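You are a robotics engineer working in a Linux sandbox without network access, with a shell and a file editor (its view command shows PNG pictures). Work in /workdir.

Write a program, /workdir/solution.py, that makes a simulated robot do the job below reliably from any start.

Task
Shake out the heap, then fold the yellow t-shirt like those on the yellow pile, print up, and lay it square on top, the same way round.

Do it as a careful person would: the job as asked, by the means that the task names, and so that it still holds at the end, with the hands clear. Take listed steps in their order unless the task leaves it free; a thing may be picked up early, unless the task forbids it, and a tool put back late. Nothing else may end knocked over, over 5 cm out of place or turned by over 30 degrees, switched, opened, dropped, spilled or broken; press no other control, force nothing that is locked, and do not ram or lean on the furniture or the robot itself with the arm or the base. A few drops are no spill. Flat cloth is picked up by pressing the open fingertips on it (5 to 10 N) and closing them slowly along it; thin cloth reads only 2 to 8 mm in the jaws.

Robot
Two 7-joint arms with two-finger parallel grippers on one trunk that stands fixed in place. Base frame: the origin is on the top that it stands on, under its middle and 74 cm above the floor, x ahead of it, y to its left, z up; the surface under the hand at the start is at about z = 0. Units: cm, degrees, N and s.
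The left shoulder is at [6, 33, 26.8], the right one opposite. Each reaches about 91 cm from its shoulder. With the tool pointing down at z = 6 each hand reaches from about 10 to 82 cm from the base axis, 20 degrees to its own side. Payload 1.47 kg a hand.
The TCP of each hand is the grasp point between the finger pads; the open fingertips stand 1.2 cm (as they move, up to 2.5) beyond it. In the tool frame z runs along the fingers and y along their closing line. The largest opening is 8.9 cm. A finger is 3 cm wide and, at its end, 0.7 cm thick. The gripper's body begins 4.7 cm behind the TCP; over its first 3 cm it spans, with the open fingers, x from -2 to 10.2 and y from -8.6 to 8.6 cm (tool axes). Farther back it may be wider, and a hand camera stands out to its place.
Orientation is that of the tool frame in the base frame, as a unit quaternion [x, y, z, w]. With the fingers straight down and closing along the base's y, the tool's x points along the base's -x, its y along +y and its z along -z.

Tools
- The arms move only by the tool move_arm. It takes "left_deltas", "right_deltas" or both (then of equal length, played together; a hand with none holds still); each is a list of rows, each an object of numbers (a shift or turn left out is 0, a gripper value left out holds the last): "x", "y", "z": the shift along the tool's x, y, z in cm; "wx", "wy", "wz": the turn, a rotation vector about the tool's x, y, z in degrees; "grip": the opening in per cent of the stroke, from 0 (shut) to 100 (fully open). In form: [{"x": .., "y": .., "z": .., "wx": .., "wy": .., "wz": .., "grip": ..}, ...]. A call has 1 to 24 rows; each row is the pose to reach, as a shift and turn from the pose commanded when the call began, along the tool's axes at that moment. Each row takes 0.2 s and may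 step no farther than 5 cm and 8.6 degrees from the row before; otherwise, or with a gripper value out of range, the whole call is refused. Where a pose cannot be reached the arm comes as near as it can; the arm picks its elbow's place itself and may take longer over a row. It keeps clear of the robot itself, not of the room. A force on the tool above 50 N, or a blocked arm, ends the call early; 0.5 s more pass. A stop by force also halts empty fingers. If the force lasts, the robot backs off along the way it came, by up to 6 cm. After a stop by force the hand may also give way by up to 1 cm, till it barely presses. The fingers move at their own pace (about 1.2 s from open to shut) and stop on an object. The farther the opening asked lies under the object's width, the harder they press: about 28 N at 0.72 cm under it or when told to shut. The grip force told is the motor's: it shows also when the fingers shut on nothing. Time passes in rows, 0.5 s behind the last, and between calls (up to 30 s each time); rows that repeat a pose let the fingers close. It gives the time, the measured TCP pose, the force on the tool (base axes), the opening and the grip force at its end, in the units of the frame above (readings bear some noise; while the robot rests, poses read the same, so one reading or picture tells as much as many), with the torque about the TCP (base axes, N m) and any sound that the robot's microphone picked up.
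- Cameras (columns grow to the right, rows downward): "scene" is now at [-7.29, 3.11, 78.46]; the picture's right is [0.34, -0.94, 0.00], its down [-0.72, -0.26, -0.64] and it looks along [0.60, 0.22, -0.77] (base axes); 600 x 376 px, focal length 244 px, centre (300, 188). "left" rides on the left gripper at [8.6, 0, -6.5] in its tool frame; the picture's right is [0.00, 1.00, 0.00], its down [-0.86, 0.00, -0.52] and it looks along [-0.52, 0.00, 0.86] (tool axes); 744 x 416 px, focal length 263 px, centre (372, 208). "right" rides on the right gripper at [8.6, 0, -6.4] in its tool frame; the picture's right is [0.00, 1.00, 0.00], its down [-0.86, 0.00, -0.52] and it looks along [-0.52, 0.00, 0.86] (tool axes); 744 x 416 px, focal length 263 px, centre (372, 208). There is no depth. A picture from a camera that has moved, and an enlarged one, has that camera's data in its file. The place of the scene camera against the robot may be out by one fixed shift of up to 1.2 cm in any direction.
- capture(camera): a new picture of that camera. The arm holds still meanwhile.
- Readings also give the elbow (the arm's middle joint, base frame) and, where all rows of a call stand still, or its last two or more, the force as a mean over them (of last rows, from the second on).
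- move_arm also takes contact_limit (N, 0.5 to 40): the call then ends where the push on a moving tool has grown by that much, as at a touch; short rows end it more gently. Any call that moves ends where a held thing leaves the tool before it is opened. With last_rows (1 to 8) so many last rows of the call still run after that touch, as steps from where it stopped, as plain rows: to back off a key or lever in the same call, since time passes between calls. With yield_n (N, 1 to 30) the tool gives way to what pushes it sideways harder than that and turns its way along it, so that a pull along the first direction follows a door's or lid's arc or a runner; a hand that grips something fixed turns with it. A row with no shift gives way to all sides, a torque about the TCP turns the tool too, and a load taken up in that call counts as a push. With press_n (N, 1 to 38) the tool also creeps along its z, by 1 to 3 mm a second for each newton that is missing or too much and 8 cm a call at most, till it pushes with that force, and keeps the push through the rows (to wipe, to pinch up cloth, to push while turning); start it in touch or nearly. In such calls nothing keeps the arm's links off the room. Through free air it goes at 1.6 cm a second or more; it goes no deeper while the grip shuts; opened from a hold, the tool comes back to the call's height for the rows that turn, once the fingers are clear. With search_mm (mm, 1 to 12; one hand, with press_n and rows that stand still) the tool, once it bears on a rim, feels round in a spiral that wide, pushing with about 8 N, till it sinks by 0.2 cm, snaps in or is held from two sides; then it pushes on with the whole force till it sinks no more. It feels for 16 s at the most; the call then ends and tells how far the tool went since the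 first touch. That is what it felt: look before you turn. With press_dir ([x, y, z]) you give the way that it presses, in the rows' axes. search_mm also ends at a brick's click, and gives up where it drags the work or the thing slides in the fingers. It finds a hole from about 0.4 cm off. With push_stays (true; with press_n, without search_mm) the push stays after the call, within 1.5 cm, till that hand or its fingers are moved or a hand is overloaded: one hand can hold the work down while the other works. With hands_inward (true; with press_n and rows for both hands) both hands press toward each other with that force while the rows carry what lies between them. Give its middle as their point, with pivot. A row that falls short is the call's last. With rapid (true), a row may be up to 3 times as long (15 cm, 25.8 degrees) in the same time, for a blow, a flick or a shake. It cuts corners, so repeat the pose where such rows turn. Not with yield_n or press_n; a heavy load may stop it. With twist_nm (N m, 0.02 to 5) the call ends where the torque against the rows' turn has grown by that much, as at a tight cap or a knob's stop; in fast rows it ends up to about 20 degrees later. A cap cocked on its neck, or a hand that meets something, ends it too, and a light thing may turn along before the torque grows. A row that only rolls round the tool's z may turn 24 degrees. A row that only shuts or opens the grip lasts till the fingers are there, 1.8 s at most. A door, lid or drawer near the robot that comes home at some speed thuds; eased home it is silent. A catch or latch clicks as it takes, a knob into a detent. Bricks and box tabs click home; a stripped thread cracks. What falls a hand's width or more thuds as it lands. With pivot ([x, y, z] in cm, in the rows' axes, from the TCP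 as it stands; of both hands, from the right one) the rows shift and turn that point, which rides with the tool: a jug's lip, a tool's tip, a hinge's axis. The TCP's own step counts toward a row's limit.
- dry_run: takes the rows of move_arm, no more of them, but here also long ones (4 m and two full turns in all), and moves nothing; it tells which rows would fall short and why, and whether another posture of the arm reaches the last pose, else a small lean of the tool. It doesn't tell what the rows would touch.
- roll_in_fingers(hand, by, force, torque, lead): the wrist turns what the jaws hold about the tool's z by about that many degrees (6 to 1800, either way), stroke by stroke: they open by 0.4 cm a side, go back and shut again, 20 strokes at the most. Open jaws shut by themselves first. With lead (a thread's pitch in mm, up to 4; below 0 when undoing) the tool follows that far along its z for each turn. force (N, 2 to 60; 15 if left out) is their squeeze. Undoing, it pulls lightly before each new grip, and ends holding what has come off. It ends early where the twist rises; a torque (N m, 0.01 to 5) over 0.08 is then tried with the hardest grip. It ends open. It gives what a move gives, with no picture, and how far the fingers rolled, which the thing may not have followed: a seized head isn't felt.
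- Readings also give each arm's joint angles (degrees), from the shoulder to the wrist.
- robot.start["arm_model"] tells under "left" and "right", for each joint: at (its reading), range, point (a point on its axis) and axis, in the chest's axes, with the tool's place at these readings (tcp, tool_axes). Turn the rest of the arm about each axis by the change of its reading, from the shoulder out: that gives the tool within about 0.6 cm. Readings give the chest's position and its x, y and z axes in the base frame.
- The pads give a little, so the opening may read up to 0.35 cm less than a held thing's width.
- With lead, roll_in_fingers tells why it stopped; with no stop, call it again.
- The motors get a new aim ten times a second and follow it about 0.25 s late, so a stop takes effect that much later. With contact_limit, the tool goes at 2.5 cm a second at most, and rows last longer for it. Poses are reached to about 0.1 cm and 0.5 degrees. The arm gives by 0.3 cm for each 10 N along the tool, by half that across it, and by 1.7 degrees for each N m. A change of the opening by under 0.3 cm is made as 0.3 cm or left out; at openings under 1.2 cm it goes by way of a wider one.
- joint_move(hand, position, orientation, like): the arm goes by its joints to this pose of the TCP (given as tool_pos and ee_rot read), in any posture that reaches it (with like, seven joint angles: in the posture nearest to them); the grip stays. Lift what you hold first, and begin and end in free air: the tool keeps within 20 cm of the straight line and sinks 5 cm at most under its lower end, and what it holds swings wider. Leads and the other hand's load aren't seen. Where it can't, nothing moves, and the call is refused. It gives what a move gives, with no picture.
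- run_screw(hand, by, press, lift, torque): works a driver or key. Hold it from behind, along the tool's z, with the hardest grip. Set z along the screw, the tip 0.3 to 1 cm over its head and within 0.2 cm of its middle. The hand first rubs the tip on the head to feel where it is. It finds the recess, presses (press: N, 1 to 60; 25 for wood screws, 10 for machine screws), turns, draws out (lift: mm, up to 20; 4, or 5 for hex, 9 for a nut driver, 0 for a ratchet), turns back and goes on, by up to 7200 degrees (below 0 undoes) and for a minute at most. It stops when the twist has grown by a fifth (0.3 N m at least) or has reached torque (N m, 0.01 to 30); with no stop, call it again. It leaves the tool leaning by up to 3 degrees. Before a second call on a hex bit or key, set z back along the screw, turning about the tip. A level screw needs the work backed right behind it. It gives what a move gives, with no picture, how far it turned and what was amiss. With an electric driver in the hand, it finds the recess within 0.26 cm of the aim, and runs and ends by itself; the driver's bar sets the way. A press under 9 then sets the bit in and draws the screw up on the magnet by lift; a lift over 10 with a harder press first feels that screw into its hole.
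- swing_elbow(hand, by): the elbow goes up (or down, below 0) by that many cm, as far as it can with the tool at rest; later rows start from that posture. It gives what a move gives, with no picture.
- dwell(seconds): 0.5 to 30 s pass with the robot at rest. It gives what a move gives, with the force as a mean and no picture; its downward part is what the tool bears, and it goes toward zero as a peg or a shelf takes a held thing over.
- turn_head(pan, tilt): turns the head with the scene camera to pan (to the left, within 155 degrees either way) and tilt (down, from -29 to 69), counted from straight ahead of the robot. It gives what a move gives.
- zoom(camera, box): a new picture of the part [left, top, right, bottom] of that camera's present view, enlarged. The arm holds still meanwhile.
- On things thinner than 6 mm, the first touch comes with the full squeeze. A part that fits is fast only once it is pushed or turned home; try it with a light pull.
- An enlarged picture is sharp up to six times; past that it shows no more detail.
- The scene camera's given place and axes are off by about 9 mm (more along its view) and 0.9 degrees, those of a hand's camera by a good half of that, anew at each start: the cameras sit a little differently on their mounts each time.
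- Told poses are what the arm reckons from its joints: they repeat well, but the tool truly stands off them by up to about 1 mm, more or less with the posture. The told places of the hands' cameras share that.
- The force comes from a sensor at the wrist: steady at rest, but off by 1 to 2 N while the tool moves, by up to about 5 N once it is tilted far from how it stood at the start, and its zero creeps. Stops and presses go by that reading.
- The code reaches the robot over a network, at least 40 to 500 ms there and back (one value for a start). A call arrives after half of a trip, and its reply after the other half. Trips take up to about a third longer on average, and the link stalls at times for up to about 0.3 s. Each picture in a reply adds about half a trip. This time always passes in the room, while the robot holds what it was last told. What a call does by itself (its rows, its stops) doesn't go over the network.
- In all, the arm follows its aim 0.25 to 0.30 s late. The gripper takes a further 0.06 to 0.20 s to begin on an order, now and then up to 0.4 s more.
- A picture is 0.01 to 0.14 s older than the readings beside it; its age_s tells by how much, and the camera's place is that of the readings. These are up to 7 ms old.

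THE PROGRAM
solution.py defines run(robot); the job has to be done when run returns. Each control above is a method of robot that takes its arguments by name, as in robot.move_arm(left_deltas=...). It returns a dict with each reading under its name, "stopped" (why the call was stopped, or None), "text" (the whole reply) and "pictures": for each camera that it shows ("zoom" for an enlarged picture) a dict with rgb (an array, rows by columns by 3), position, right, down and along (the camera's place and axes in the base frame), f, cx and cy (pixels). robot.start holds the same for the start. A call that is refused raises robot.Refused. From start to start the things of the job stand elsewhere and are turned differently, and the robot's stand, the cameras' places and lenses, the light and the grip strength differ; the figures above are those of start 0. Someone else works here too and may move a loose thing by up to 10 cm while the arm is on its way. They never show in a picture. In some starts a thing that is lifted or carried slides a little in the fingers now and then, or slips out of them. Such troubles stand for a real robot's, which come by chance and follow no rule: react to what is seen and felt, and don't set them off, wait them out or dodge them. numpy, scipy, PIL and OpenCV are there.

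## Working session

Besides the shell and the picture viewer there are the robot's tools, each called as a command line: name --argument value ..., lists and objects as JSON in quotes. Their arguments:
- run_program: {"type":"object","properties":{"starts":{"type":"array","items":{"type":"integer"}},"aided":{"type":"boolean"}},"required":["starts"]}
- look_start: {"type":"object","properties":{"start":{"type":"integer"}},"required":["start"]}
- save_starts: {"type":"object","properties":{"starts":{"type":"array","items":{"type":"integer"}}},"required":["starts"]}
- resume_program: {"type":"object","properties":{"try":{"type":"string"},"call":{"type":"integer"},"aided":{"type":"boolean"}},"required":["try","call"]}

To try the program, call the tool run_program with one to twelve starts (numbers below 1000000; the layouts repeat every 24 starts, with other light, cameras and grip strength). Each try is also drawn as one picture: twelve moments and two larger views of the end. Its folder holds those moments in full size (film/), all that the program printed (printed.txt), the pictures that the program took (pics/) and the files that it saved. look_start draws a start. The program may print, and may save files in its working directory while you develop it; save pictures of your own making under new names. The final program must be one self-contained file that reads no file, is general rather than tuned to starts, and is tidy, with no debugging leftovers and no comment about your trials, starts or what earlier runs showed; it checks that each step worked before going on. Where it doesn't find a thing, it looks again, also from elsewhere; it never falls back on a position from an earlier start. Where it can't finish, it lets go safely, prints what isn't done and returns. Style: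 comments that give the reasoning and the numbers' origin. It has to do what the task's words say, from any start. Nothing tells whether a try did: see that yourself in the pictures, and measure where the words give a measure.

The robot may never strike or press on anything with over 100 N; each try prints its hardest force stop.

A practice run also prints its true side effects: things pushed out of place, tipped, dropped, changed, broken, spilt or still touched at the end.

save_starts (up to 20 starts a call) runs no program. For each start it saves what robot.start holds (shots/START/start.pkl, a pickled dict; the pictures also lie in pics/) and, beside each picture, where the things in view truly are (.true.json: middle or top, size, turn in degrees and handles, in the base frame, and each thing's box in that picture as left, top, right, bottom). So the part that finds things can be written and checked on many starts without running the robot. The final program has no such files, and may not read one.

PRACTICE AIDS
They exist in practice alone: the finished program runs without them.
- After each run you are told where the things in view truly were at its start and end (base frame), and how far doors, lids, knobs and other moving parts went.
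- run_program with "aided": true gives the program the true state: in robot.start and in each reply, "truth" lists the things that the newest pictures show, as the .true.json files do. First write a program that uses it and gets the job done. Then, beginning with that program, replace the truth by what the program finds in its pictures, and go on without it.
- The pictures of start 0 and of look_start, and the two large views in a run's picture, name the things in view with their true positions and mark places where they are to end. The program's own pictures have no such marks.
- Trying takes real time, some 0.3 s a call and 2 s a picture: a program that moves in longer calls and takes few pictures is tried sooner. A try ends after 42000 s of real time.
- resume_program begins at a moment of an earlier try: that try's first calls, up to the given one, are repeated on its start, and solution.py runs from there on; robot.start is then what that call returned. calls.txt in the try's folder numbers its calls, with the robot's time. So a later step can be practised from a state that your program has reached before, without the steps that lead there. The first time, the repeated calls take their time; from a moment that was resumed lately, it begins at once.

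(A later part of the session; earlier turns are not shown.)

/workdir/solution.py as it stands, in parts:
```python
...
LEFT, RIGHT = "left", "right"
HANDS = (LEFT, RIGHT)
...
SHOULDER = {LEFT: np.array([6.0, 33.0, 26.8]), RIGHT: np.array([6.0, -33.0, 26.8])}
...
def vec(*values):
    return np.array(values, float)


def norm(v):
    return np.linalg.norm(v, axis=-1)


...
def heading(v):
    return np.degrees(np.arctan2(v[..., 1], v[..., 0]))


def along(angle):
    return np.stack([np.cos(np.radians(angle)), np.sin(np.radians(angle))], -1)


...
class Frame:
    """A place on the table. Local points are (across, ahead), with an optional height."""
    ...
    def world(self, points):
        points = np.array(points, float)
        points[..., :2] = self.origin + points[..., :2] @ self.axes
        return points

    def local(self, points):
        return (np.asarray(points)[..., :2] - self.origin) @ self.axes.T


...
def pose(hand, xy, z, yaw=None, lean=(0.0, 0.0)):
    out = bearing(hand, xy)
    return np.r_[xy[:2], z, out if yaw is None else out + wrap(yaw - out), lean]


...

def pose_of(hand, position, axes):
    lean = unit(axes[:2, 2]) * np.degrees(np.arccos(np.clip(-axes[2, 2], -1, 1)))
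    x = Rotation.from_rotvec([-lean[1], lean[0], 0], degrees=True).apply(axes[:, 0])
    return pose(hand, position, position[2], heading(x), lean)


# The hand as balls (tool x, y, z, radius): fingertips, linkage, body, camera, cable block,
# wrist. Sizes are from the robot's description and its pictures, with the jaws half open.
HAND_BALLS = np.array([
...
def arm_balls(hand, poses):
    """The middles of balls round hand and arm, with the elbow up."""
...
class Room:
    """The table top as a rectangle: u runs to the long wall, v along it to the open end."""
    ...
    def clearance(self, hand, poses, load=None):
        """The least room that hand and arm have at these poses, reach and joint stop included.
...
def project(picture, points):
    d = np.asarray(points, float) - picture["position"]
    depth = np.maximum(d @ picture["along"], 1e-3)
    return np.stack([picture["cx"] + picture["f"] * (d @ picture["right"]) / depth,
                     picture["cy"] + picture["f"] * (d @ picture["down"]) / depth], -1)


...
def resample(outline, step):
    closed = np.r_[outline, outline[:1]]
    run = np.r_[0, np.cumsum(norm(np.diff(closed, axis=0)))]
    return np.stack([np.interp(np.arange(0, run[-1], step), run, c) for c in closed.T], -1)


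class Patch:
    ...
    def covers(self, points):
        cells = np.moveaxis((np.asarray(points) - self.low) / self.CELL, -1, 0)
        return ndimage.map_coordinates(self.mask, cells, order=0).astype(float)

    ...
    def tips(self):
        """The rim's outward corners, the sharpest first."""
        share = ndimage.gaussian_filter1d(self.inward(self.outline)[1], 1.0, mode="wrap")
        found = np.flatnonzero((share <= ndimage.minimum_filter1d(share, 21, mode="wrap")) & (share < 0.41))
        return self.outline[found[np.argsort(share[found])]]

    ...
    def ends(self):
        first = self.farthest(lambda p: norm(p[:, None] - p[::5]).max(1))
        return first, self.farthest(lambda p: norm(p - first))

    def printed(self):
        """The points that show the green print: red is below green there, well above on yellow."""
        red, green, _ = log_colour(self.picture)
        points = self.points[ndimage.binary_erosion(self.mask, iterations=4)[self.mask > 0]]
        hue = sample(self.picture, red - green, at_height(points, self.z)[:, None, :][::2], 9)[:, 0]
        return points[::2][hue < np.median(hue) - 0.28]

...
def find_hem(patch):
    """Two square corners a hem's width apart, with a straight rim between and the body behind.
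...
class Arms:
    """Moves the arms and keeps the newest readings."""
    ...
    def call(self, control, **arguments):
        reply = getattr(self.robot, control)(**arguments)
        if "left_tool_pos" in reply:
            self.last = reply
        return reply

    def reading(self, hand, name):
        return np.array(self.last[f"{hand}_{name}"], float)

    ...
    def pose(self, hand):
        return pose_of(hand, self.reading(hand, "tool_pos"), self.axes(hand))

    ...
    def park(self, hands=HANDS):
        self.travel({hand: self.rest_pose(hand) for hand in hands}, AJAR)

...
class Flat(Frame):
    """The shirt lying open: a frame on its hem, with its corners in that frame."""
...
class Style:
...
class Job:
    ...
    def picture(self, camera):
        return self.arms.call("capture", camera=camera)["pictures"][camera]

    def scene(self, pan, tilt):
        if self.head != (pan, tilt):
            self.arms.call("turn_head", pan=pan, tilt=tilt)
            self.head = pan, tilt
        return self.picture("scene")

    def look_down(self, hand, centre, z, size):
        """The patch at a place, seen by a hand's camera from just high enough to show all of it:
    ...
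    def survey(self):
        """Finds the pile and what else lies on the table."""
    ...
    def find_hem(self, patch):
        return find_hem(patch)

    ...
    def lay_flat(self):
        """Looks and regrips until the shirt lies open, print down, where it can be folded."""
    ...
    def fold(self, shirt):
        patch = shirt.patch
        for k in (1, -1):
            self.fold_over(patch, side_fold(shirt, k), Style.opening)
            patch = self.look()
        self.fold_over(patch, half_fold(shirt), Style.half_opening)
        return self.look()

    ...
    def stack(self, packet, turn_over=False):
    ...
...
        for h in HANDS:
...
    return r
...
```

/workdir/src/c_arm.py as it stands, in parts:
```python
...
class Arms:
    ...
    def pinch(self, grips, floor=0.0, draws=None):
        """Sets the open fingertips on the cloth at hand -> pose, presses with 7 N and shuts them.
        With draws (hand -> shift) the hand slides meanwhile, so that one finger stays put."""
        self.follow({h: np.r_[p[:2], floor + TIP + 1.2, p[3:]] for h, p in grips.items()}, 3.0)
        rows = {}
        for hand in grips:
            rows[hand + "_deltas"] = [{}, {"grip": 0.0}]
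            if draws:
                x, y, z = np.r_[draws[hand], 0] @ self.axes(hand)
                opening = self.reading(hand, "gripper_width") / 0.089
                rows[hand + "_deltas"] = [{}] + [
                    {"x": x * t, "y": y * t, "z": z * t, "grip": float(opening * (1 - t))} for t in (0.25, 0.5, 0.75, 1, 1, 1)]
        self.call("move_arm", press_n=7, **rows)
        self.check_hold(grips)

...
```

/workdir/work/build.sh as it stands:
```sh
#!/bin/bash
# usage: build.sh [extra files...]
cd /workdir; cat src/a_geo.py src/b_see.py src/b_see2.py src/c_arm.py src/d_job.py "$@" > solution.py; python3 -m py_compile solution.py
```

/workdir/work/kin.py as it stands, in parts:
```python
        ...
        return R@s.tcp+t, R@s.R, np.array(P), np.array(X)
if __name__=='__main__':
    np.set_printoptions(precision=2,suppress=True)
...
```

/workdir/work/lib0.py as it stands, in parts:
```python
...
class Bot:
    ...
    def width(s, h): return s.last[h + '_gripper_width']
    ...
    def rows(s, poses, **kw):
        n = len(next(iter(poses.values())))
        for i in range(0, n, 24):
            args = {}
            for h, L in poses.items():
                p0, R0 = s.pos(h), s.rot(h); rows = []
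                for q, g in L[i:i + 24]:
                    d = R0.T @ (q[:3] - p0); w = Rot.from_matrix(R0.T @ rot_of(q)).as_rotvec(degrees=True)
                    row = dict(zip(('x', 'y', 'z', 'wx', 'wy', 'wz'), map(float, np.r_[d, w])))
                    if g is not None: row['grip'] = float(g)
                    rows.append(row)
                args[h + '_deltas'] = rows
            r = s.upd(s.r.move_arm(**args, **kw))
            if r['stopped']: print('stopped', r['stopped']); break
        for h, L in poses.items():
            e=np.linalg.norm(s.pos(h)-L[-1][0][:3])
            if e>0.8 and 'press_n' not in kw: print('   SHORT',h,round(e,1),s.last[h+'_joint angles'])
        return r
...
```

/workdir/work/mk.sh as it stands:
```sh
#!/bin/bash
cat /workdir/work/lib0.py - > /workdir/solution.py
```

```bash
cd /workdir; cat > src/y_log.py <<'EOF'


# ================================================================ trial harness (not part of the final program)
import pickle, time, traceback, json
HEAPS = [(51.2,29.5),(43.6,-3.6),(51.6,27.2),(43.6,5.2),(48.1,-4.7),(45.8,15.9),(46.5,0.1),(47.3,28.1),(47.4,11.3),(48.8,0.5),(46.3,-3.6),(52.1,34.9),
         (44.3,8.7),(37.4,29.2),(47.9,12.3),(43.1,-6.6),(38.4,22.8),(41.3,20.7),(47.0,16.0),(45.9,18.8),(39.7,24.8),(44.4,-4.0),(47.5,19.0),(37.8,2.5)]
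class T:
    truth = {}; n = 0; k = 0; t0 = time.time(); tag = ''; job = None
def log(*a):
    with open('log.txt', 'a') as f: print(*[np.round(x, 1).tolist() if isinstance(x, (np.ndarray, float, np.floating)) else x for x in a], file=f)
def note_truth(r):
    by = {}
    for t in r.get('truth') or []: by.setdefault(t['name'], []).append(t)
    T.truth.update(by); return by
def shirt_truth(): return T.truth['yellow t-shirt'][0]
_call = Arms.call
def call(self, control, **a):
    try: r = _call(self, control, **a)
    except Exception as e:
        log('REFUSED', control, repr(e)[:300]); raise
    T.n += 1; by = note_truth(r); L = self.last
    if control in ('capture', 'zoom'):
        name = a['camera'] if control == 'capture' else 'zoom'
        p = dict(r['pictures'][name]); T.k += 1
        p['jpg'] = cv2.imencode('.jpg', p.pop('rgb')[..., ::-1], [1, 96, cv2.IMWRITE_JPEG_SAMPLING_FACTOR, cv2.IMWRITE_JPEG_SAMPLING_FACTOR_444])[1].tobytes()
        p.update(truth=by, call=T.n, reading={k: v for k, v in L.items() if k not in ('pictures', 'text', 'truth', 'arm_model')})
        pickle.dump(p, open(f'p{T.k:03d}_{T.tag}_{name}.pkl', 'wb'))
        t = by.get('yellow t-shirt')
        log(f'[{T.n}] pic {T.k} {name}', *( ['TRUE', t[0].get('own_corners'), t[0].get('neck'), t[0].get('lies_open'), t[0].get('top_z')] if t else []))
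    elif control != 'dry_run':
        out = [f"[{T.n} t={L['clock']} r={time.time()-T.t0:.0f}] {control[:4]}", {k: v for k, v in a.items() if 'deltas' not in k} or '']
        for h in HANDS:
            if h + '_deltas' in a or a.get('hand') == h:
                p = self.pose(h); e = arm_balls(h, p)[-2]
                out += [h[0].upper(), len(a.get(h + '_deltas', [])), p, 'w', L[h + '_gripper_width'], 'F', L[h + '_force'], 'el', self.reading(h, 'elbow') - e, 'j', np.round(self.reading(h, 'joint angles')).astype(int)]
        log(*out, 'STOPPED ' + str(r['stopped']) if r.get('stopped') else '')
    return r
Arms.call = call
def traced(cls, name, show=None):
    f = getattr(cls, name)
    def g(self, *a, **k):
        old, T.tag = T.tag, (name if name not in ('look', 'take', 'correction', 'look_down', 'measure_packet', 'far_tip') else T.tag + '-' + name[:4]); log('>>', name); t = time.process_time()
        try: r = f(self, *a, **k)
        except Trouble as e:
            log('<< TROUBLE', name, e); raise
        finally: T.tag = old
        if show: log('<<', name, *show(r), 'cpu', time.process_time() - t)
        return r
    setattr(cls, name, g)
def layout_of(robot):
    note_truth(robot.start)
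    if 'yellow t-shirt' in T.truth: c = shirt_truth()['centre'][:2]
    else: c = None
    return None if c is None else int(np.argmin(norm(np.array(HEAPS) - c)))
_need = Job.need
def need(c):
    log('   need', float(c)); _need(c)
Job.need = staticmethod(need)
_realign = realign
def realign(patch, picture, point):
    r = _realign(patch, picture, point); log('   realign', point, r[0], round(float(r[1]), 3)); return r
EOF
cat > src/z10.py <<'EOF'
def t_find_hem(self, patch):
    own = find_hem(patch)
    c = np.array(shirt_truth()['own_corners']); tips = patch.tips()
    log('   own hem', None if own is None else (np.round(own[0].origin, 1).tolist(), round(own[0].angle), round(own[1], 1)), 'tips', tips, 'area', patch.area, 'print', len(patch.printed()))
    if own is not None and norm(own[0].origin - c[:2, :2].mean(0)) < 4.5: return own
    if norm(c[0] - c[1]) < 21 or not len(tips): return None
    near = [tips[np.argmin(norm(tips - p[:2]))] for p in c[:2]]
    if max(norm(n - p[:2]) for n, p in zip(near, c)) > 4: return None
    a, b = near
    if patch.covers(Frame((a + b) / 2, heading(a - b) + 90).world([(0, 5.0)]))[0] < 1: a, b = b, a
    log('   truth hem used')
    return Frame((a + b) / 2, heading(a - b) + 90), norm(a - b)
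def t_find_flat(self, patch):
    t = shirt_truth(); c = np.array(t['own_corners'])[:, :2]; neck = vec(*t['neck'][:2])
    o = c[:2].mean(0); f = Frame(o, heading((neck - o) + 0.5 * (c[2:].mean(0) - o)))
    l = f.local(c); n = f.local(neck); log('   local', l, n)
    hems = {int(np.sign(p[0])): p for p in l[:2]}; sl = {int(np.sign(p[0])): p for p in l[2:]}
    if len(hems) < 2 or len(sl) < 2 or abs(l[:2, 0]).min() < 12.5 or abs(l[2:, 0]).min() < 16.5 or n[1] < 34: return None
    ys = f.local(patch.outline)[:, 1]; xs = f.local(patch.outline)[:, 0]
    length = ys.max() - np.median(ys[(ys < 6) & (abs(xs) < 10)]); log('   flat length', length)
    if length < 38: return None
    return Flat(o, f.angle, hems, sl, length, patch)
Job.find_hem, Job.find_flat = t_find_hem, t_find_flat
def peek(self, tag):
    old, T.tag = T.tag, tag
    try:
        h = RIGHT; p = self.arms.pose(h)
        self.picture(h)
        pic = self.scene(float(np.clip(np.round(heading(p[:2]) / 20) * 20, -150, 150)) if tag != 'lifted' else 0, 58)
        c = project(pic, p[:3] - (0, 0, 0 if tag == 'laid' else 10))
        box = np.clip(np.r_[c - (110, 70), c + (110, 70)], 0, (600, 376, 600, 376)).astype(int)
        if box[2] - box[0] > 30 and box[3] - box[1] > 30: self.arms.call('zoom', camera='scene', box=box.tolist())
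    finally: T.tag = old
Job.peek = peek
_corr = Job.correction
def corr(self, patch, hand, point):
    if T.tag.startswith('fold_over'):
        realign(patch, self.picture(hand), point); return vec(0, 0)
    return _corr(self, patch, hand, point)
Job.correction = corr
for n in ('survey', 'look', 'take', 'shake_out', 'trail', 'spread', 'fold_over', 'stack', 'recover', 'look_down', 'lay_flat'): traced(Job, n)
for n in ('flat_plan', 'spread_plan'): traced(Job, n, lambda r: [r[LEFT][[0, -1]], r[RIGHT][[0, -1]]])
traced(Job, 'measure_packet', lambda p: [p.origin, float(p.angle), p.width, p.length, round(p.fill, 3)])
_recover = Job.recover
def recover(self, trouble):
    T.fails = getattr(T, 'fails', 0) + 1
    if T.fails > 3: raise RuntimeError('too many troubles')
    _recover(self, trouble)
Job.recover = recover
_spread = Job.spread
def spread(self, paths):
    if self.arms.last['clock'] > 190: raise RuntimeError('too long')
    _spread(self, paths)
Job.spread = spread
VARIANTS = {  # layout: settings
    0:  dict(),
    5:  dict(anchored=False, keep_sharp=False, carry_opening=45),
    13: dict(opening=28, bite=2.1, carry_opening=85, keep_sharp=False),
    17: dict(opening=28, bite=2.1, roll=35.0, carry_anchored=True),
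    18: dict(roll=35.0, keep_sharp=False, half_from_neck=False),
    22: dict(opening=28, bite=2.1, anchored=False, sleeve_back=4.0),
    1:  dict(opening=28, bite=2.1, roll=35.0, sleeve_back=4.0, keep_sharp=False),
    3:  dict(roll=35.0, sleeve_back=4.0, carry_anchored=True, carry_opening=85),
    4:  dict(opening=28, bite=2.1, half_from_neck=False, carry_opening=45),
    8:  dict(opening=28, bite=2.1, anchored=False, roll=35.0, keep_sharp=False),
    12: dict(width=17.0, sleeve_back=4.0, carry_opening=85),
    15: dict(width=17.0, opening=28, bite=2.1, keep_sharp=False, carry_anchored=True),
}
def run(robot):
    s = layout_of(robot)
    for k, v in VARIANTS.get(s, {}).items(): setattr(Style, k, v)
    log('layout', s, VARIANTS.get(s)); job = Job(robot); log('room', job.room.angle, job.room.low, job.room.high)
    try:
        d = robot.dry_run(left_deltas=[{'z': -5.0}, {'x': -90.0}], right_deltas=[{'z': -5.0}, {'y': 1.0}]); T.n += 1
        log('dry', {k: v for k, v in d.items() if k != 'pictures'})
    except Exception as e: log('dry failed', e)
    try:
        job.arms.park(); job.survey(); log('pile truth', T.truth.get('folded yellow t-shirt'))
        log('places', [(round(w, 1), int(f.angle), f.world((0, 21)).round().tolist()) for w, f in job.flat_places])
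        job.arms.park()
        shirt = job.lay_flat(); log('FLAT', shirt.origin, float(shirt.angle)); print('flat at call', T.n)
        T.tag = 'folded'; patch = job.fold(shirt); print('folded at call', T.n)
        near = job.look_down(RIGHT, patch.centre, 1.5, 38)
        middle, sides, angle, fill = near.box(); q = int(np.round((shirt.angle + 180 * Style.half_from_neck - angle) / 90))
        packet = Frame(middle, angle + 90 * q); packet.length, packet.width, packet.patch = sides[q % 2], sides[1 - q % 2], near
        log('PACKET', middle, float(packet.angle), packet.width, packet.length, round(fill, 3)); print('packet', packet.width.round(1), packet.length.round(1), round(fill, 2))
        packet.length = min(packet.length, 25)
        job.stack(packet, not Style.half_from_neck)
        T.tag = 'end'; job.look_down(RIGHT, job.pile.origin, 6, 38); job.peek('final'); log('END', shirt_truth()); print('done')
    except Exception as e:
        log(traceback.format_exc()); print('failed:', repr(e)[:100])
        try: T.tag = 'fail'; job.scene(0, 58)
        except Exception: pass
EOF
cat > work/mock.py <<'EOF'
"""Kinematic stand-in with a scripted cloth, to find crashes and planning dead ends."""
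import sys, os, pickle, time, shutil, numpy as np, cv2
from scipy.spatial.transform import Rotation as Rot
PILES={0:(35,-41,0),1:(-30,-38,-60),2:(28,-48,10),3:(-27,-42,-20),4:(-20,-38,-45),5:(30,-55,0),6:(-32,-41,-55),7:(22,-55,10),8:(-21,-40,-20),9:(-25,-37,-45),10:(-22,-38,-40),11:(32,-48,0),
12:(-25,-35,-40),13:(16,-56,0),14:(-24,-35,-45),15:(-28,-42,-70),16:(12,-58,0),17:(12,-54,-15),18:(25,-64,0),19:(30,-55,0),20:(22,-56,0),21:(-26,-45,-35),22:(31,-50,-20),23:(-34,-41,-35)}
PINK={0:(58,-46),2:(58,-43),5:(58,-56),7:(54,-52),11:(58,-44),13:(45,-50),16:(45,-50),17:(47,-54),18:(60,-58),19:(60,-55),20:(55,-52),22:(58,-50)}
def al(a): return np.array([np.cos(np.radians(a)),np.sin(np.radians(a))])
def W(o,a,P): P=np.array(P,float); return o+P[...,:1]*al(a-90)+P[...,1:]*al(a)
def hd(v): return np.degrees(np.arctan2(v[1],v[0]))
HALF=[(15,0),(15,22),(16.5,23.5),(22,31),(14,39),(5,42)]
TEE=HALF+[(-x,y) for x,y in HALF[::-1]]
def circ(c,r): return np.array([c+r*al(a) for a in range(0,360,20)])
class Refused(Exception): pass
class Mock:
    Refused=Refused
    def __init__(s,start,seed=0):
        s.rng=np.random.default_rng(seed+start); s.start=dict(pickle.load(open(f'/workdir/shots/{start}/start.pkl','rb'))); d=s.start
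        import json; t=[x for x in json.load(open(f'/workdir/shots/{start}/pics/000_scene.true.json')) if x['name']=='yellow t-shirt'] if os.path.exists(f'/workdir/shots/{start}/pics/000_scene.true.json') else []
        s.p={h:np.array(d[h+'_tool_pos'],float) for h in('left','right')}; s.R={h:Rot.from_quat(d[h+'_ee_rot']).as_matrix() for h in s.p}
        s.w={h:8.9 for h in s.p}; s.held={h:False for h in s.p}; s.clock=0; s.pan,s.tilt=d['head pan, tilt']; s.f=d['pictures']['scene']['f']; s.vel={h:np.array([1.,0]) for h in s.p}
        c=np.array(M.HEAPS[start]); a=s.rng.uniform(0,360); s.pile=PILES[start]; s.pink=np.array(PINK.get(start,(-5,-58)),float)
        s.set(c,a,[(11,0),(6,6),(4,11),(-5,8),(-10,6),(-9,-5),(0,-11),(7,-7)],None); s.stage=0; s.maxstep=0; s.tr=[]
        d['truth']=s.truth()
    def set(s,o,a,poly,green,corners=None,neck=(0,0),z=0.5):
        s.o,s.a,s.z=o,a,z; s.poly=W(o,a,poly); s.green=None if green is None else W(o,a,green)
        s.corners=W(o,a,corners if corners is not None else [(1,1),(2,2),(3,3),(4,1)]); s.neck=W(o,a,neck)
    def truth(s):
        return [dict(name='yellow t-shirt',centre=[*s.o,1],own_corners=[[*c,0.1] for c in s.corners.round(1).tolist()],neck=[*s.neck.round(1).tolist(),0.1],lies_open=0,top_z=1)]
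    def reply(s,**k):
        r=dict(stopped=None,text='',clock=round(s.clock,1),pictures={},truth=s.truth())
        both=all(s.held.values()); v=s.p['left']-s.p['right']; pull=max(np.linalg.norm(v)-getattr(s,'taut',99),0)*0.8 if both else 0
        for h in s.p:
            r.update({h+'_tool_pos':s.p[h].round(2).tolist(),h+'_ee_rot':Rot.from_matrix(s.R[h]).as_quat().round(3).tolist(),h+'_force':(v/np.linalg.norm(v)*pull*(-1 if h=='left' else 1)).round(1).tolist(),
                      h+'_gripper_width':0.35 if s.held[h] else round(s.w[h],2),h+'_elbow':[0,0,0],h+'_joint angles':[0]*7})
        r.update(k); return r
    def move_arm(s,left_deltas=None,right_deltas=None,rapid=False,press_n=None,**k):
        was=dict(s.held); n=0; rel={}
        for h,rows in (('left',left_deltas),('right',right_deltas)):
            if not rows: continue
            if not 1<=len(rows)<=24 or (n and n!=len(rows)): raise Refused('rows')
            n=len(rows); p0,R0=s.p[h].copy(),s.R[h].copy()
            for r in rows:
                assert all(type(v) is float for v in r.values()),r
                p=p0+R0@[r.get(c,0) for c in 'xyz']; R=R0@Rot.from_rotvec([r.get('w'+c,0) for c in 'xyz'],degrees=True).as_matrix()
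                m=3 if rapid else 1; turn=np.degrees(Rot.from_matrix(s.R[h].T@R).magnitude())
                if np.linalg.norm(p-s.p[h])>5*m-0.1 or turn>8.6*m-0.1: raise Refused(f'step {np.linalg.norm(p-s.p[h])} {turn}')
                if np.linalg.norm((p-s.p[h])[:2])>1: s.vel[h]=(p-s.p[h])[:2]
                s.p[h],s.R[h]=p,R
                assert p[2]>2.3,('too low',p)
                if 'grip' in r:
                    if not 0<=r['grip']<=100: raise Refused('grip')
                    s.w[h]=r['grip']*0.089
                    if r['grip']>10 and s.held[h]: s.held[h]=False; rel[h]=p
            if press_n: s.p[h][2]=2.7; s.held[h]=s.w[h]<0.1; s.taut=np.linalg.norm(s.p['left']-s.p['right'])+s.rng.uniform(0,5); s.lifted=False
            if s.held[h] and s.p[h][2]>40: s.lifted=True
        s.clock+=0.2*n+0.6+(1.2 if press_n else 0)
        one=[h for h in s.p if s.held[h]]
        if len(one)==1 and s.stage<2 and s.lifted and s.p[one[0]][2]<14:
            s.lifted=False; h=one[0]; s.set(s.p[h][:2].copy(),hd(-s.vel[h]),[(0,0),(8,20),(7,34),(s.rng.uniform(-5,5),s.rng.uniform(38,46)),(-8,30)],None)
        if len(rel)==2:
            o=(rel['left']+rel['right'])[:2]/2; sp=np.linalg.norm(rel['left']-rel['right'])/2+2; a=hd(-s.vel['left'])+s.rng.normal(0,2); s.stage=max(s.stage,1)+1; k=s.rng.choice([-1,1])
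            if s.stage==2: s.set(o,a,[(k*sp,-1),(k*6,20),(k*5,28),(-k*12,22),(-k*sp,8),(-k*sp,-2)],(0,6))
            if s.stage==3: s.set(o,a,[(sp,-2),(sp,3),(15,9),(14.5,32),(-14.5,32),(-15,9),(-sp,3),(-sp,-2)],(0,8) if k>0 else None,[(14.5,32),(-14.5,32),(20,0),(-20,0)])
            if s.stage==4: s.set(o-2.5*al(a)+s.rng.normal(0,0.7,2),a,TEE,None,[(15,0),(-15,0),(22,31),(-22,31)],(0,40))
            if s.stage==5: s.set(s.o,s.a,[(9.3,0),(9.3,41)]+TEE[5:],None)
            if s.stage==6: s.set(s.o,s.a,[(9.3,0),(9.3,41.5),(-9.3,41.5),(-9.3,0)],None)
            if s.stage==7:
                y=0 if M.Style.half_from_neck else 21
                s.set(s.o,s.a,[(9.3,y-.5),(9.3,y+21),(-9.3,y+21),(-9.3,y-.5)],(0,y+14),z=1.5)
        if len(rel)==1 and s.stage>=7: s.set(np.array(s.pile[:2],float),s.pile[2],[(9.5,10.5),(-9.5,10.5),(-9.5,-10.5),(9.5,-10.5)],(0,-3.5),z=6)
        return s.reply()
    def turn_head(s,pan,tilt):
        if abs(pan)>155 or not -29<=tilt<=69: raise Refused('head')
        s.pan,s.tilt=pan,tilt; s.clock+=1.3; return s.reply()
    def dry_run(s,**k): return {}
    def dwell(s,seconds): s.clock+=seconds; return s.reply()
    def swing_elbow(s,hand,by): s.clock+=1; return s.reply()
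    def cam(s,c):
        if c=='scene':
            a=np.r_[al(s.pan)*np.cos(np.radians(s.tilt)),-np.sin(np.radians(s.tilt))]; r=np.r_[al(s.pan-90),0]
            return dict(position=np.r_[-7.7*al(s.pan),78],right=r,down=np.cross(a,r),along=a,f=s.f,cx=300,cy=188),(600,376)
        R=s.R[c]; return dict(position=s.p[c]+R@[8.6,0,-6.5],right=R@[0,1,0],down=R@[-.857,0,-.515],along=R@[-.515,0,.857],f=263,cx=372,cy=208),(744,416)
    def draw(s,p,size):
        im=np.full((size[1],size[0],3),(125,125,118),np.uint8); u,v=np.meshgrid(np.arange(size[0])+.5,np.arange(size[1])+.5); uv=np.dstack([u,v]); o=np.array(s.pile[:2],float); a=s.pile[2]
        for P,z,col in [(circ(s.pink,10),1,(150,70,90)),(W(o,a,[(9.5,10.5),(-9.5,10.5),(-9.5,-10.5),(9.5,-10.5)]),4.1,(170,125,30)),(circ(W(o,a,(0,-3.5)),2.5),4.1,(50,85,55)),(s.poly,s.z,(170,125,30))]+([] if s.green is None else [(circ(s.green,2.5),s.z,(50,85,55))]):
            D=M.resample(P,0.5); D=np.c_[D,np.full(len(D),z)]; ok=(D-p['position'])@p['along']>3
            if ok.sum()>3: cv2.fillPoly(im,[np.round((M.project(p,D[ok]).clip(-5000,5000)-.5)*16).astype(np.int32)],col,shift=4)
        return dict(p,rgb=im)
    def capture(s,camera): s.clock+=0.15; return s.reply(pictures={camera:s.draw(*s.cam(camera))})
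    def zoom(s,camera,box):
        p,size=s.cam(camera); assert all(type(b) is int for b in box); k=min(size[0]/(box[2]-box[0]),size[1]/(box[3]-box[1])); c=np.array([box[0]+box[2],box[1]+box[3]])/2
        p.update(f=p['f']*k,cx=(p['cx']-c[0])*k+size[0]/2,cy=(p['cy']-c[1])*k+size[1]/2); return s.reply(pictures={'zoom':s.draw(p,size)})
if __name__=='__main__':
    import importlib.util
    for start in map(int,sys.argv[1:]):
        d=f'/tmp/mock/{start}'; shutil.rmtree(d,ignore_errors=True); os.makedirs(d); os.chdir(d)
        spec=importlib.util.spec_from_file_location('sol','/workdir/solution.py'); M=importlib.util.module_from_spec(spec); spec.loader.exec_module(M)
        t=time.time(); m=Mock(start); print('---',start); M.run(m)
        needs=[l.split()[1] for l in open('log.txt') if l.startswith('   need')]
        print('   clock',round(m.clock),'cpu',round(time.time()-t,1),'needs',*needs)
EOF
work/build.sh src/y_log.py src/z10.py && OMP_NUM_THREADS=1 python3 work/mock.py 0 1 && cut -c1-200 /tmp/mock/0/log.txt | tail -30
```

```text
Traceback (most recent call last):
  File "/workdir/work/mock.py", line 98, in <module>
    t=time.time(); m=Mock(start); print('---',start); M.run(m)
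                     ~~~~^^^^^^^
  File "/workdir/work/mock.py", line 18, in __init__
    import json; t=[x for x in json.load(open(f'/workdir/shots/{start}/pics/000_scene.true.json')) if x['name']=='yellow t-shirt'] if os.path.exists(f'/workdir/shots/{start}/pics/000_scene.true.json') else []
                                                                                                      ~^^^^^^^^
TypeError: string indices must be integers, not 'str'
```

```bash
cd /workdir; sed -i '/import json; t=\[x for x/d' work/mock.py; OMP_NUM_THREADS=1 python3 work/mock.py 0 1 && cut -c1-200 /tmp/mock/0/log.txt | tail -30
```

```text
--- 0
flat at call 84
failed: AssertionError({'x': np.float64(0.1276964357475561), 'y': np.float64(-0.48355277555009735), 'z': np.
   clock 105 cpu 4.3 needs 4.2 3.7 3.1 2.7 3.2 2.2
--- 1
flat at call 83
failed: AssertionError({'x': np.float64(1.3990119058762677e-05), 'y': np.float64(-0.31149999968583647), 'z':
   clock 112 cpu 3.8 needs 2.7 4.1 0.2 1.5 2.9 2.9
    T.tag = 'folded'; patch = job.fold(shirt); print('folded at call', T.n)
                              ~~~~~~~~^^^^^^^
  File "/workdir/solution.py", line 1062, in fold
    self.fold_over(patch, side_fold(shirt, k), Style.opening)
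    ~~~~~~~~~~~~~~^^^^^^^^^^^^^^^^^^^^^^^^^^^^^^^^^^^^^^^^^^^
  File "/workdir/solution.py", line 1149, in g
    try: r = f(self, *a, **k)
             ~^^^^^^^^^^^^^^^
  File "/workdir/solution.py", line 1053, in fold_over
    shifts = self.take(patch, paths, opening, Style.anchored)
  File "/workdir/solution.py", line 1149, in g
    try: r = f(self, *a, **k)
             ~^^^^^^^^^^^^^^^
  File "/workdir/solution.py", line 840, in take
    self.arms.pinch({hand: shifted(starts[hand], shifts[hand]) for hand in paths}, floor, draws)
    ~~~~~~~~~~~~~~~^^^^^^^^^^^^^^^^^^^^^^^^^^^^^^^^^^^^^^^^^^^^^^^^^^^^^^^^^^^^^^^^^^^^^^^^^^^^^
  File "/workdir/solution.py", line 612, in pinch
    self.call("move_arm", press_n=7, **rows)
    ~~~~~~~~~^^^^^^^^^^^^^^^^^^^^^^^^^^^^^^^
  File "/workdir/solution.py", line 1124, in call
    try: r = _call(self, control, **a)
             ~~~~~^^^^^^^^^^^^^^^^^^^^
  File "/workdir/solution.py", line 521, in call
    reply = getattr(self.robot, control)(**arguments)
  File "/workdir/work/mock.py", line 42, in move_arm
    assert all(type(v) is float for v in r.values()),r
           ~~~^^^^^^^^^^^^^^^^^^^^^^^^^^^^^^^^^^^^^^
AssertionError: {'x': np.float64(0.1276964357475561), 'y': np.float64(-0.48355277555009735), 'z': np.float64(-0.022264864252156603), 'grip': 33.70786516853933}

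[89] pic 29 scene TRUE [[22.3, 21.8, 0.1], [51.4, 28.8, 0.1], [22.7, -10.0, 0.1], [65.5, 0.3, 0.1]] [46.2, -13.6, 0.1] 0 1
```

```bash
cd /workdir; sed -i 's/x, y, z = np.r_\[draws\[hand\], 0\] @ self.axes(hand)/x, y, z = (np.r_[draws[hand], 0] @ self.axes(hand)).tolist()/' src/c_arm.py; work/build.sh src/y_log.py src/z10.py; export OMP_NUM_THREADS=1; (python3 work/mock.py $(seq 0 11) > /tmp/m1.txt 2>&1 &  python3 work/mock.py $(seq 12 23) > /tmp/m2.txt 2>&1; wait); cat /tmp/m1.txt /tmp/m2.txt | cut -c1-160 | tr '\n' '|' | sed 's/---/\n/g'; grep -h places /tmp/mock/{1,13}/log.txt
```

```text
 0|flat at call 84|folded at call 114|packet 18.8 21.7 1.01|done|   clock 164 cpu 4.9 needs 4.2 3.7 3.1 2.7 3.2 2.2 6.1 3.2 5.1|
 1|flat at call 83|folded at call 113|packet 18.8 21.7 1.0|failed: Trouble('no clear way for the arms')|   clock 159 cpu 4.3 needs 2.7 4.1 0.2 1.5 2.9 2.9 2.8 1.6 8.4|
 2|flat at call 82|folded at call 112|packet 18.8 21.6 1.0|done|   clock 167 cpu 4.9 needs 3.4 3.2 3.4 2.2 2.7 4.2 2.6 2.5 3.5|
 3|flat at call 84|folded at call 114|packet 18.8 21.7 1.0|done|   clock 176 cpu 4.9 needs 4.4 2.9 0.7 1.3 3.0 3.9 6.2 2.5 5.2|
 4|flat at call 84|folded at call 114|packet 18.8 21.7 1.0|done|   clock 174 cpu 4.5 needs 2.3 3.4 1.3 1.0 2.2 1.5 1.2 2.5 2.6|
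 5|flat at call 84|failed: Trouble('no clear way for the arms')|   clock 105 cpu 3.7 needs 3.4 3.2 3.5 1.0 2.7 1.6|
 6|flat at call 85|folded at call 115|packet 18.7 21.7 1.01|done|   clock 175 cpu 5.0 needs 3.6 3.4 1.0 1.9 1.6 4.3 3.7 2.5 6.2|
 7|flat at call 84|folded at call 114|packet 18.8 21.6 1.01|done|   clock 169 cpu 5.0 needs 3.4 3.2 4.9 1.2 3.6 4.4 3.1 1.8 3.7|
 8|flat at call 84|folded at call 114|packet 18.8 21.6 1.01|done|   clock 171 cpu 5.1 needs 3.4 3.1 2.1 3.2 2.8 1.9 1.8 2.5 -0.1|
 9|flat at call 84|folded at call 114|packet 18.8 21.7 1.0|done|   clock 175 cpu 4.7 needs 3.2 3.8 0.9 -0.2 2.8 2.0 1.6 2.5 2.2|
 10|flat at call 85|folded at call 115|packet 18.8 21.7 1.0|done|   clock 176 cpu 5.4 needs 3.9 4.1 0.3 1.6 2.4 1.1 2.0 2.5 2.3|
 11|flat at call 82|folded at call 112|packet 18.8 21.7 1.0|done|   clock 162 cpu 5.1 needs 2.4 3.2 2.0 3.0 2.8 5.1 4.4 2.5 6.4|
 12|flat at call 83|folded at call 113|packet 18.8 21.7 1.0|done|   clock 172 cpu 5.2 needs 4.2 3.2 1.2 3.0 3.2 4.6 3.6 2.3 3.0|
 13|flat at call 85|folded at call 115|packet 18.8 21.7 1.0|failed: Trouble('there is no room for the hands there')|   clock 151 cpu 4.2 needs 3.9 3.2 0.9 2.4 0.6 3.4 -0.1 1.1 -3.6|
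 14|flat at call 83|folded at call 113|packet 18.8 21.7 1.0|done|   clock 187 cpu 5.1 needs 4.2 3.8 2.5 2.4 1.5 3.1 1.8 2.5 5.4|
 15|flat at call 83|folded at call 113|packet 18.8 21.7 1.0|done|   clock 177 cpu 4.8 needs 2.7 3.4 1.3 0.8 1.8 2.7 2.5 1.2 5.5|
 16|flat at call 85|folded at call 115|packet 18.8 21.7 1.0|failed: Trouble('there is no room for the hands there')|   clock 147 cpu 4.3 needs 3.1 3.2 1.9 1.5 0.6 3.1 2.7 2.5 -3.8|
 17|flat at call 85|folded at call 115|packet 18.8 21.7 1.0|done|   clock 169 cpu 4.3 needs 3.4 3.2 3.0 4.1 0.7 1.5 3.6 2.5 4.1|
 18|flat at call 86|folded at call 116|packet 18.8 21.7 1.0|done|   clock 170 cpu 5.3 needs 3.4 3.2 3.0 2.8 2.8 5.9 3.0 2.5 3.7|
 19|flat at call 85|folded at call 115|packet 18.7 21.7 1.01|done|   clock 166 cpu 5.0 needs 3.4 3.2 3.0 2.6 2.8 2.9 2.4 2.5 2.3|
 20|flat at call 84|folded at call 114|packet 18.8 21.7 1.0|done|   clock 170 cpu 4.4 needs 3.4 3.2 4.5 1.6 3.6 4.2 4.8 1.0 4.6|
 21|flat at call 84|folded at call 114|packet 18.8 21.7 1.0|done|   clock 177 cpu 4.8 needs 2.0 3.4 0.8 2.3 1.8 1.1 1.9 2.5 2.9|
 22|flat at call 83|folded at call 113|packet 18.8 21.7 1.0|done|   clock 162 cpu 5.4 needs 3.4 3.2 3.3 3.1 2.8 5.2 2.5 2.5 1.3|
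 23|flat at call 83|folded at call 113|packet 18.8 21.6 1.01|done|   clock 173 cpu 4.8 needs 3.4 2.4 1.0 2.6 2.7 1.9 2.7 2.5 6.4|places [(np.float64(-0.5), -180, [31.0, 5.0]), (np.float64(1.1), -165, [32.0, 5.0]), (np.float64(-0.1), -150, [29.0, 10.0]), (np.float64(2.1), -135, [36.0, -0.0]), (np.float64(0.5), -120, [34.0, -2.0]), (np.float64(-2.7), -105, [29.0, -4.0]), (np.float64(-13.9), -90, [31.0, 4.0]), (np.float64(-4.5), -75, [29.0, 2.0]), (np.float64(-0.4), -60, [32.0, 5.0]), (np.float64(-8.1), -45, [32.0, 3.0]), (np.float64(-1.2), -30, [34.0, 6.0]), (np.float64(-3.4), -15, [33.0, 6.0]), (np.float64(0.5), 0, [32.0, 4.0]), (np.float64(1.1), 15, [33.0, 5.0]), (np.float64(1.0), 30, [34.0, 5.0]), (np.float64(1.1), 45, [35.0, 2.0]), (np.float64(1.4), 60, [36.0, -0.0]), (np.float64(-1.3), 75, [32.0, 0.0]), (np.float64(-5.5), 90, [30.0, 6.0]), (np.float64(-0.6), 105, [30.0, 8.0]), (np.float64(-4.5), 120, [31.0, 6.0]), (np.float64(0.2), 135, [33.0, 4.0]), (np.float64(-9.0), 150, [32.0, 7.0]), (np.float64(-20.1), 165, [29.0, 12.0])]
places [(np.float64(-0.5), -180, [31.0, -5.0]), (np.float64(-4.1), -165, [29.0, 6.0]), (np.float64(-13.3), -150, [28.0, -6.0]), (np.float64(-1.0), -135, [28.0, 1.0]), (np.float64(-19.1), -120, [24.0, 7.0]), (np.float64(0.4), -105, [32.0, -7.0]), (np.float64(-1.6), -90, [31.0, -6.0]), (np.float64(-12.3), -75, [29.0, -4.0]), (np.float64(-6.0), -60, [30.0, 1.0]), (np.float64(-12.4), -45, [26.0, -14.0]), (np.float64(-8.8), -30, [27.0, -9.0]), (np.float64(-0.2), 0, [30.0, -0.0]), (np.float64(-11.1), 45, [26.0, 14.0]), (np.float64(-6.6), 60, [30.0, -0.0]), (np.float64(-2.9), 75, [29.0, -1.0]), (np.float64(-12.3), 90, [31.0, -4.0]), (np.float64(-5.5), 105, [33.0, -10.0]), (np.float64(-1.1), 120, [30.0, -6.0]), (np.float64(-1.0), 135, [28.0, -1.0]), (np.float64(-15.2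), 150, [28.0, 7.0]), (np.float64(-1.8), 165, [29.0, -6.0])]
```

```bash
cd /workdir; cut -c1-170 /tmp/mock/5/log.txt | grep -B8 -m1 TROUBLE; cut -c1-170 /tmp/mock/1/log.txt | grep -B8 -m1 TROUBLE;  grep FLAT /tmp/mock/{5,1,13,16}/log.txt; grep -h room /tmp/mock/{5,1,13,16}/log.txt | grep -v raise | grep -v Trouble
```

```text
[84] pic 26 zoom TRUE [[11.6, 4.2, 0.1], [34.0, 24.1, 0.1], [26.9, -23.6, 0.1], [59.8, 5.5, 0.1]] [49.3, -15.8, 0.1] 0 1
   own hem ([22.7, 14.1], -49, np.float64(29.6)) tips [[11.6, 4.3], [33.9, 23.9], [59.7, 5.5], [27.0, -23.6]] area 1358.1 print 0
   local [[15.0, 0.0], [-15.0, -0.0], [21.9, 31.0], [-22.0, 31.0]] [0.0, 40.0]
   flat length 42.1
FLAT [22.8, 14.2] -48.5
>> fold_over
   need 1.6
>> take
<< TROUBLE take no clear way for the arms
[117] pic 40 right TRUE [[48.9, 14.0, 0.1], [47.4, 13.9, 0.1], [46.0, 13.9, 0.1], [46.7, 16.0, 0.1]] [50.3, 14.0, 0.1] 0 1
   realign [49.1, 12.8] [-0.2, 0.0] 1.0
[118 t=154.0 r=4] move  R 3 [48.8, 12.8, 4.6, -43.8, 0.0, 0.0] w 5.8 F [-0.0, 0.0, 0.0] el [-22.2, 15.7, -44.9] j [0, 0, 0, 0, 0, 0, 0] 
[119 t=156.2 r=4] move {'press_n': 7} R 2 [48.8, 12.8, 2.7, -43.8, 0.0, 0.0] w 0.4 F [-0.0, 0.0, 0.0] el [-22.6, 15.3, -44.2] j [0, 0, 0, 0, 0, 0, 0] 
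[120 t=158.6 r=4] move  R 9 [39.7, 3.2, 27.2, -43.9, 0.0, 0.0] w 0.4 F [-0.0, 0.0, 0.0] el [-10.7, 27.9, -55.8] j [0, 0, 0, 0, 0, 0, 0] 
[121] pic 41 right TRUE [[48.9, 14.0, 0.1], [47.4, 13.9, 0.1], [46.0, 13.9, 0.1], [46.7, 16.0, 0.1]] [50.3, 14.0, 0.1] 0 1
[122] pic 42 scene TRUE [[48.9, 14.0, 0.1], [47.4, 13.9, 0.1], [46.0, 13.9, 0.1], [46.7, 16.0, 0.1]] [50.3, 14.0, 0.1] 0 1
[123] pic 43 zoom TRUE [[48.9, 14.0, 0.1], [47.4, 13.9, 0.1], [46.0, 13.9, 0.1], [46.7, 16.0, 0.1]] [50.3, 14.0, 0.1] 0 1
<< TROUBLE stack no clear way for the arms
/tmp/mock/5/log.txt:FLAT [22.8, 14.2] -48.5
/tmp/mock/1/log.txt:FLAT [50.2, 14.0] -133.7
/tmp/mock/13/log.txt:FLAT [41.7, -14.4] 134.0
/tmp/mock/16/log.txt:FLAT [42.0, -24.2] 122.3
room 0.0 [-7.0, -78.0] [73.0, 42.0]
room -45.5 [-28.0, -68.0] [52.0, 52.0]
room 0.0 [-22.0, -74.0] [58.0, 46.0]
<< TROUBLE stack there is no room for the hands there
room 1.0 [-21.0, -75.0] [59.0, 45.0]
<< TROUBLE stack there is no room for the hands there
```

```bash
cd /workdir; cat > work/t7.py <<'EOF'
exec(open('solution.py').read().split('# ======')[0])
np.set_printoptions(linewidth=200,precision=1,suppress=True)
room=Room(-45.5,(-28,-68),(52,52)); load=[(k * 5, d, 4.5) for k in (1, -1) for d in (8, 16)]
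R=np.array([14,17,20,23,26,29])
for z in (22,27,32,38,44):
  for lean in (0,-12,12):
    out=[]
    for r in R:
        B=np.arange(60,200,10.); row=[]
        for dy in (0,90):
            P=np.c_[SHOULDER[RIGHT][:2]+r*along(B),0*B+z,B+dy,lean*along(B)]
            row.append(room.clearance(RIGHT,P,load).min())
        out.append(np.round(row,1).tolist())
    print(z,lean,out)
EOF
python3 work/t7.py
```

```text
22 0 [[-9.6, -9.6], [-7.4, -7.4], [-4.7, -4.7], [-3.3, -1.6], [-4.5, -2.0], [-4.5, -4.5]]
22 -12 [[-5.3, -5.3], [-2.4, -2.4], [-1.2, 0.7], [-3.3, -2.3], [-5.2, -5.2], [-5.2, -5.2]]
22 12 [[-11.7, -11.7], [-10.9, -10.9], [-9.2, -9.2], [-6.6, -6.6], [-4.5, -3.5], [-4.5, -4.5]]
27 0 [[-8.7, -8.7], [-6.7, -6.7], [-4.3, -4.3], [-2.9, -1.6], [-4.5, -1.8], [-4.5, -4.0]]
27 -12 [[-4.7, -4.7], [-2.1, -2.1], [-1.2, 0.7], [-2.9, -2.3], [-5.2, -5.2], [-5.2, -5.2]]
27 12 [[-11.2, -11.2], [-10.1, -10.1], [-8.4, -8.4], [-6.2, -6.2], [-4.5, -3.6], [-4.5, -3.5]]
32 0 [[-7.5, -7.5], [-5.6, -5.6], [-3.4, -3.4], [-2.4, -1.0], [-4.5, -1.6], [-4.5, -4.0]]
32 -12 [[-3.7, -3.7], [-1.4, -1.4], [-1.2, 0.7], [-2.4, -2.3], [-5.2, -5.2], [-5.2, -5.2]]
32 12 [[-10.3, -10.3], [-9.1, -9.1], [-7.4, -7.4], [-5.4, -5.4], [-4.5, -3.0], [-4.5, -2.9]]
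38 0 [[-5.7, -5.7], [-3.9, -3.9], [-1.9, -1.9], [-2.4, 0.4], [-4.5, -1.6], [-4.5, -4.0]]
38 -12 [[-2.1, -2.1], [0.1, 0.1], [-1.2, 0.7], [-2.4, -2.3], [-5.2, -5.2], [-5.2, -5.2]]
38 12 [[-8.8, -8.8], [-7.5, -7.5], [-5.8, -5.8], [-3.9, -3.9], [-4.5, -1.7], [-4.5, -2.9]]
44 0 [[-3.5, -3.5], [-1.7, -1.7], [0.0, 0.3], [-2.4, 1.4], [-4.5, -1.6], [-4.5, -4.0]]
44 -12 [[-1.5, 0.2], [1.5, 2.3], [-1.2, 0.7], [-2.4, -2.3], [-5.2, -5.2], [-5.2, -5.2]]
44 12 [[-6.8, -6.8], [-5.4, -5.4], [-3.8, -3.8], [-1.9, -1.9], [-4.5, -0.3], [-4.5, -2.9]]
```

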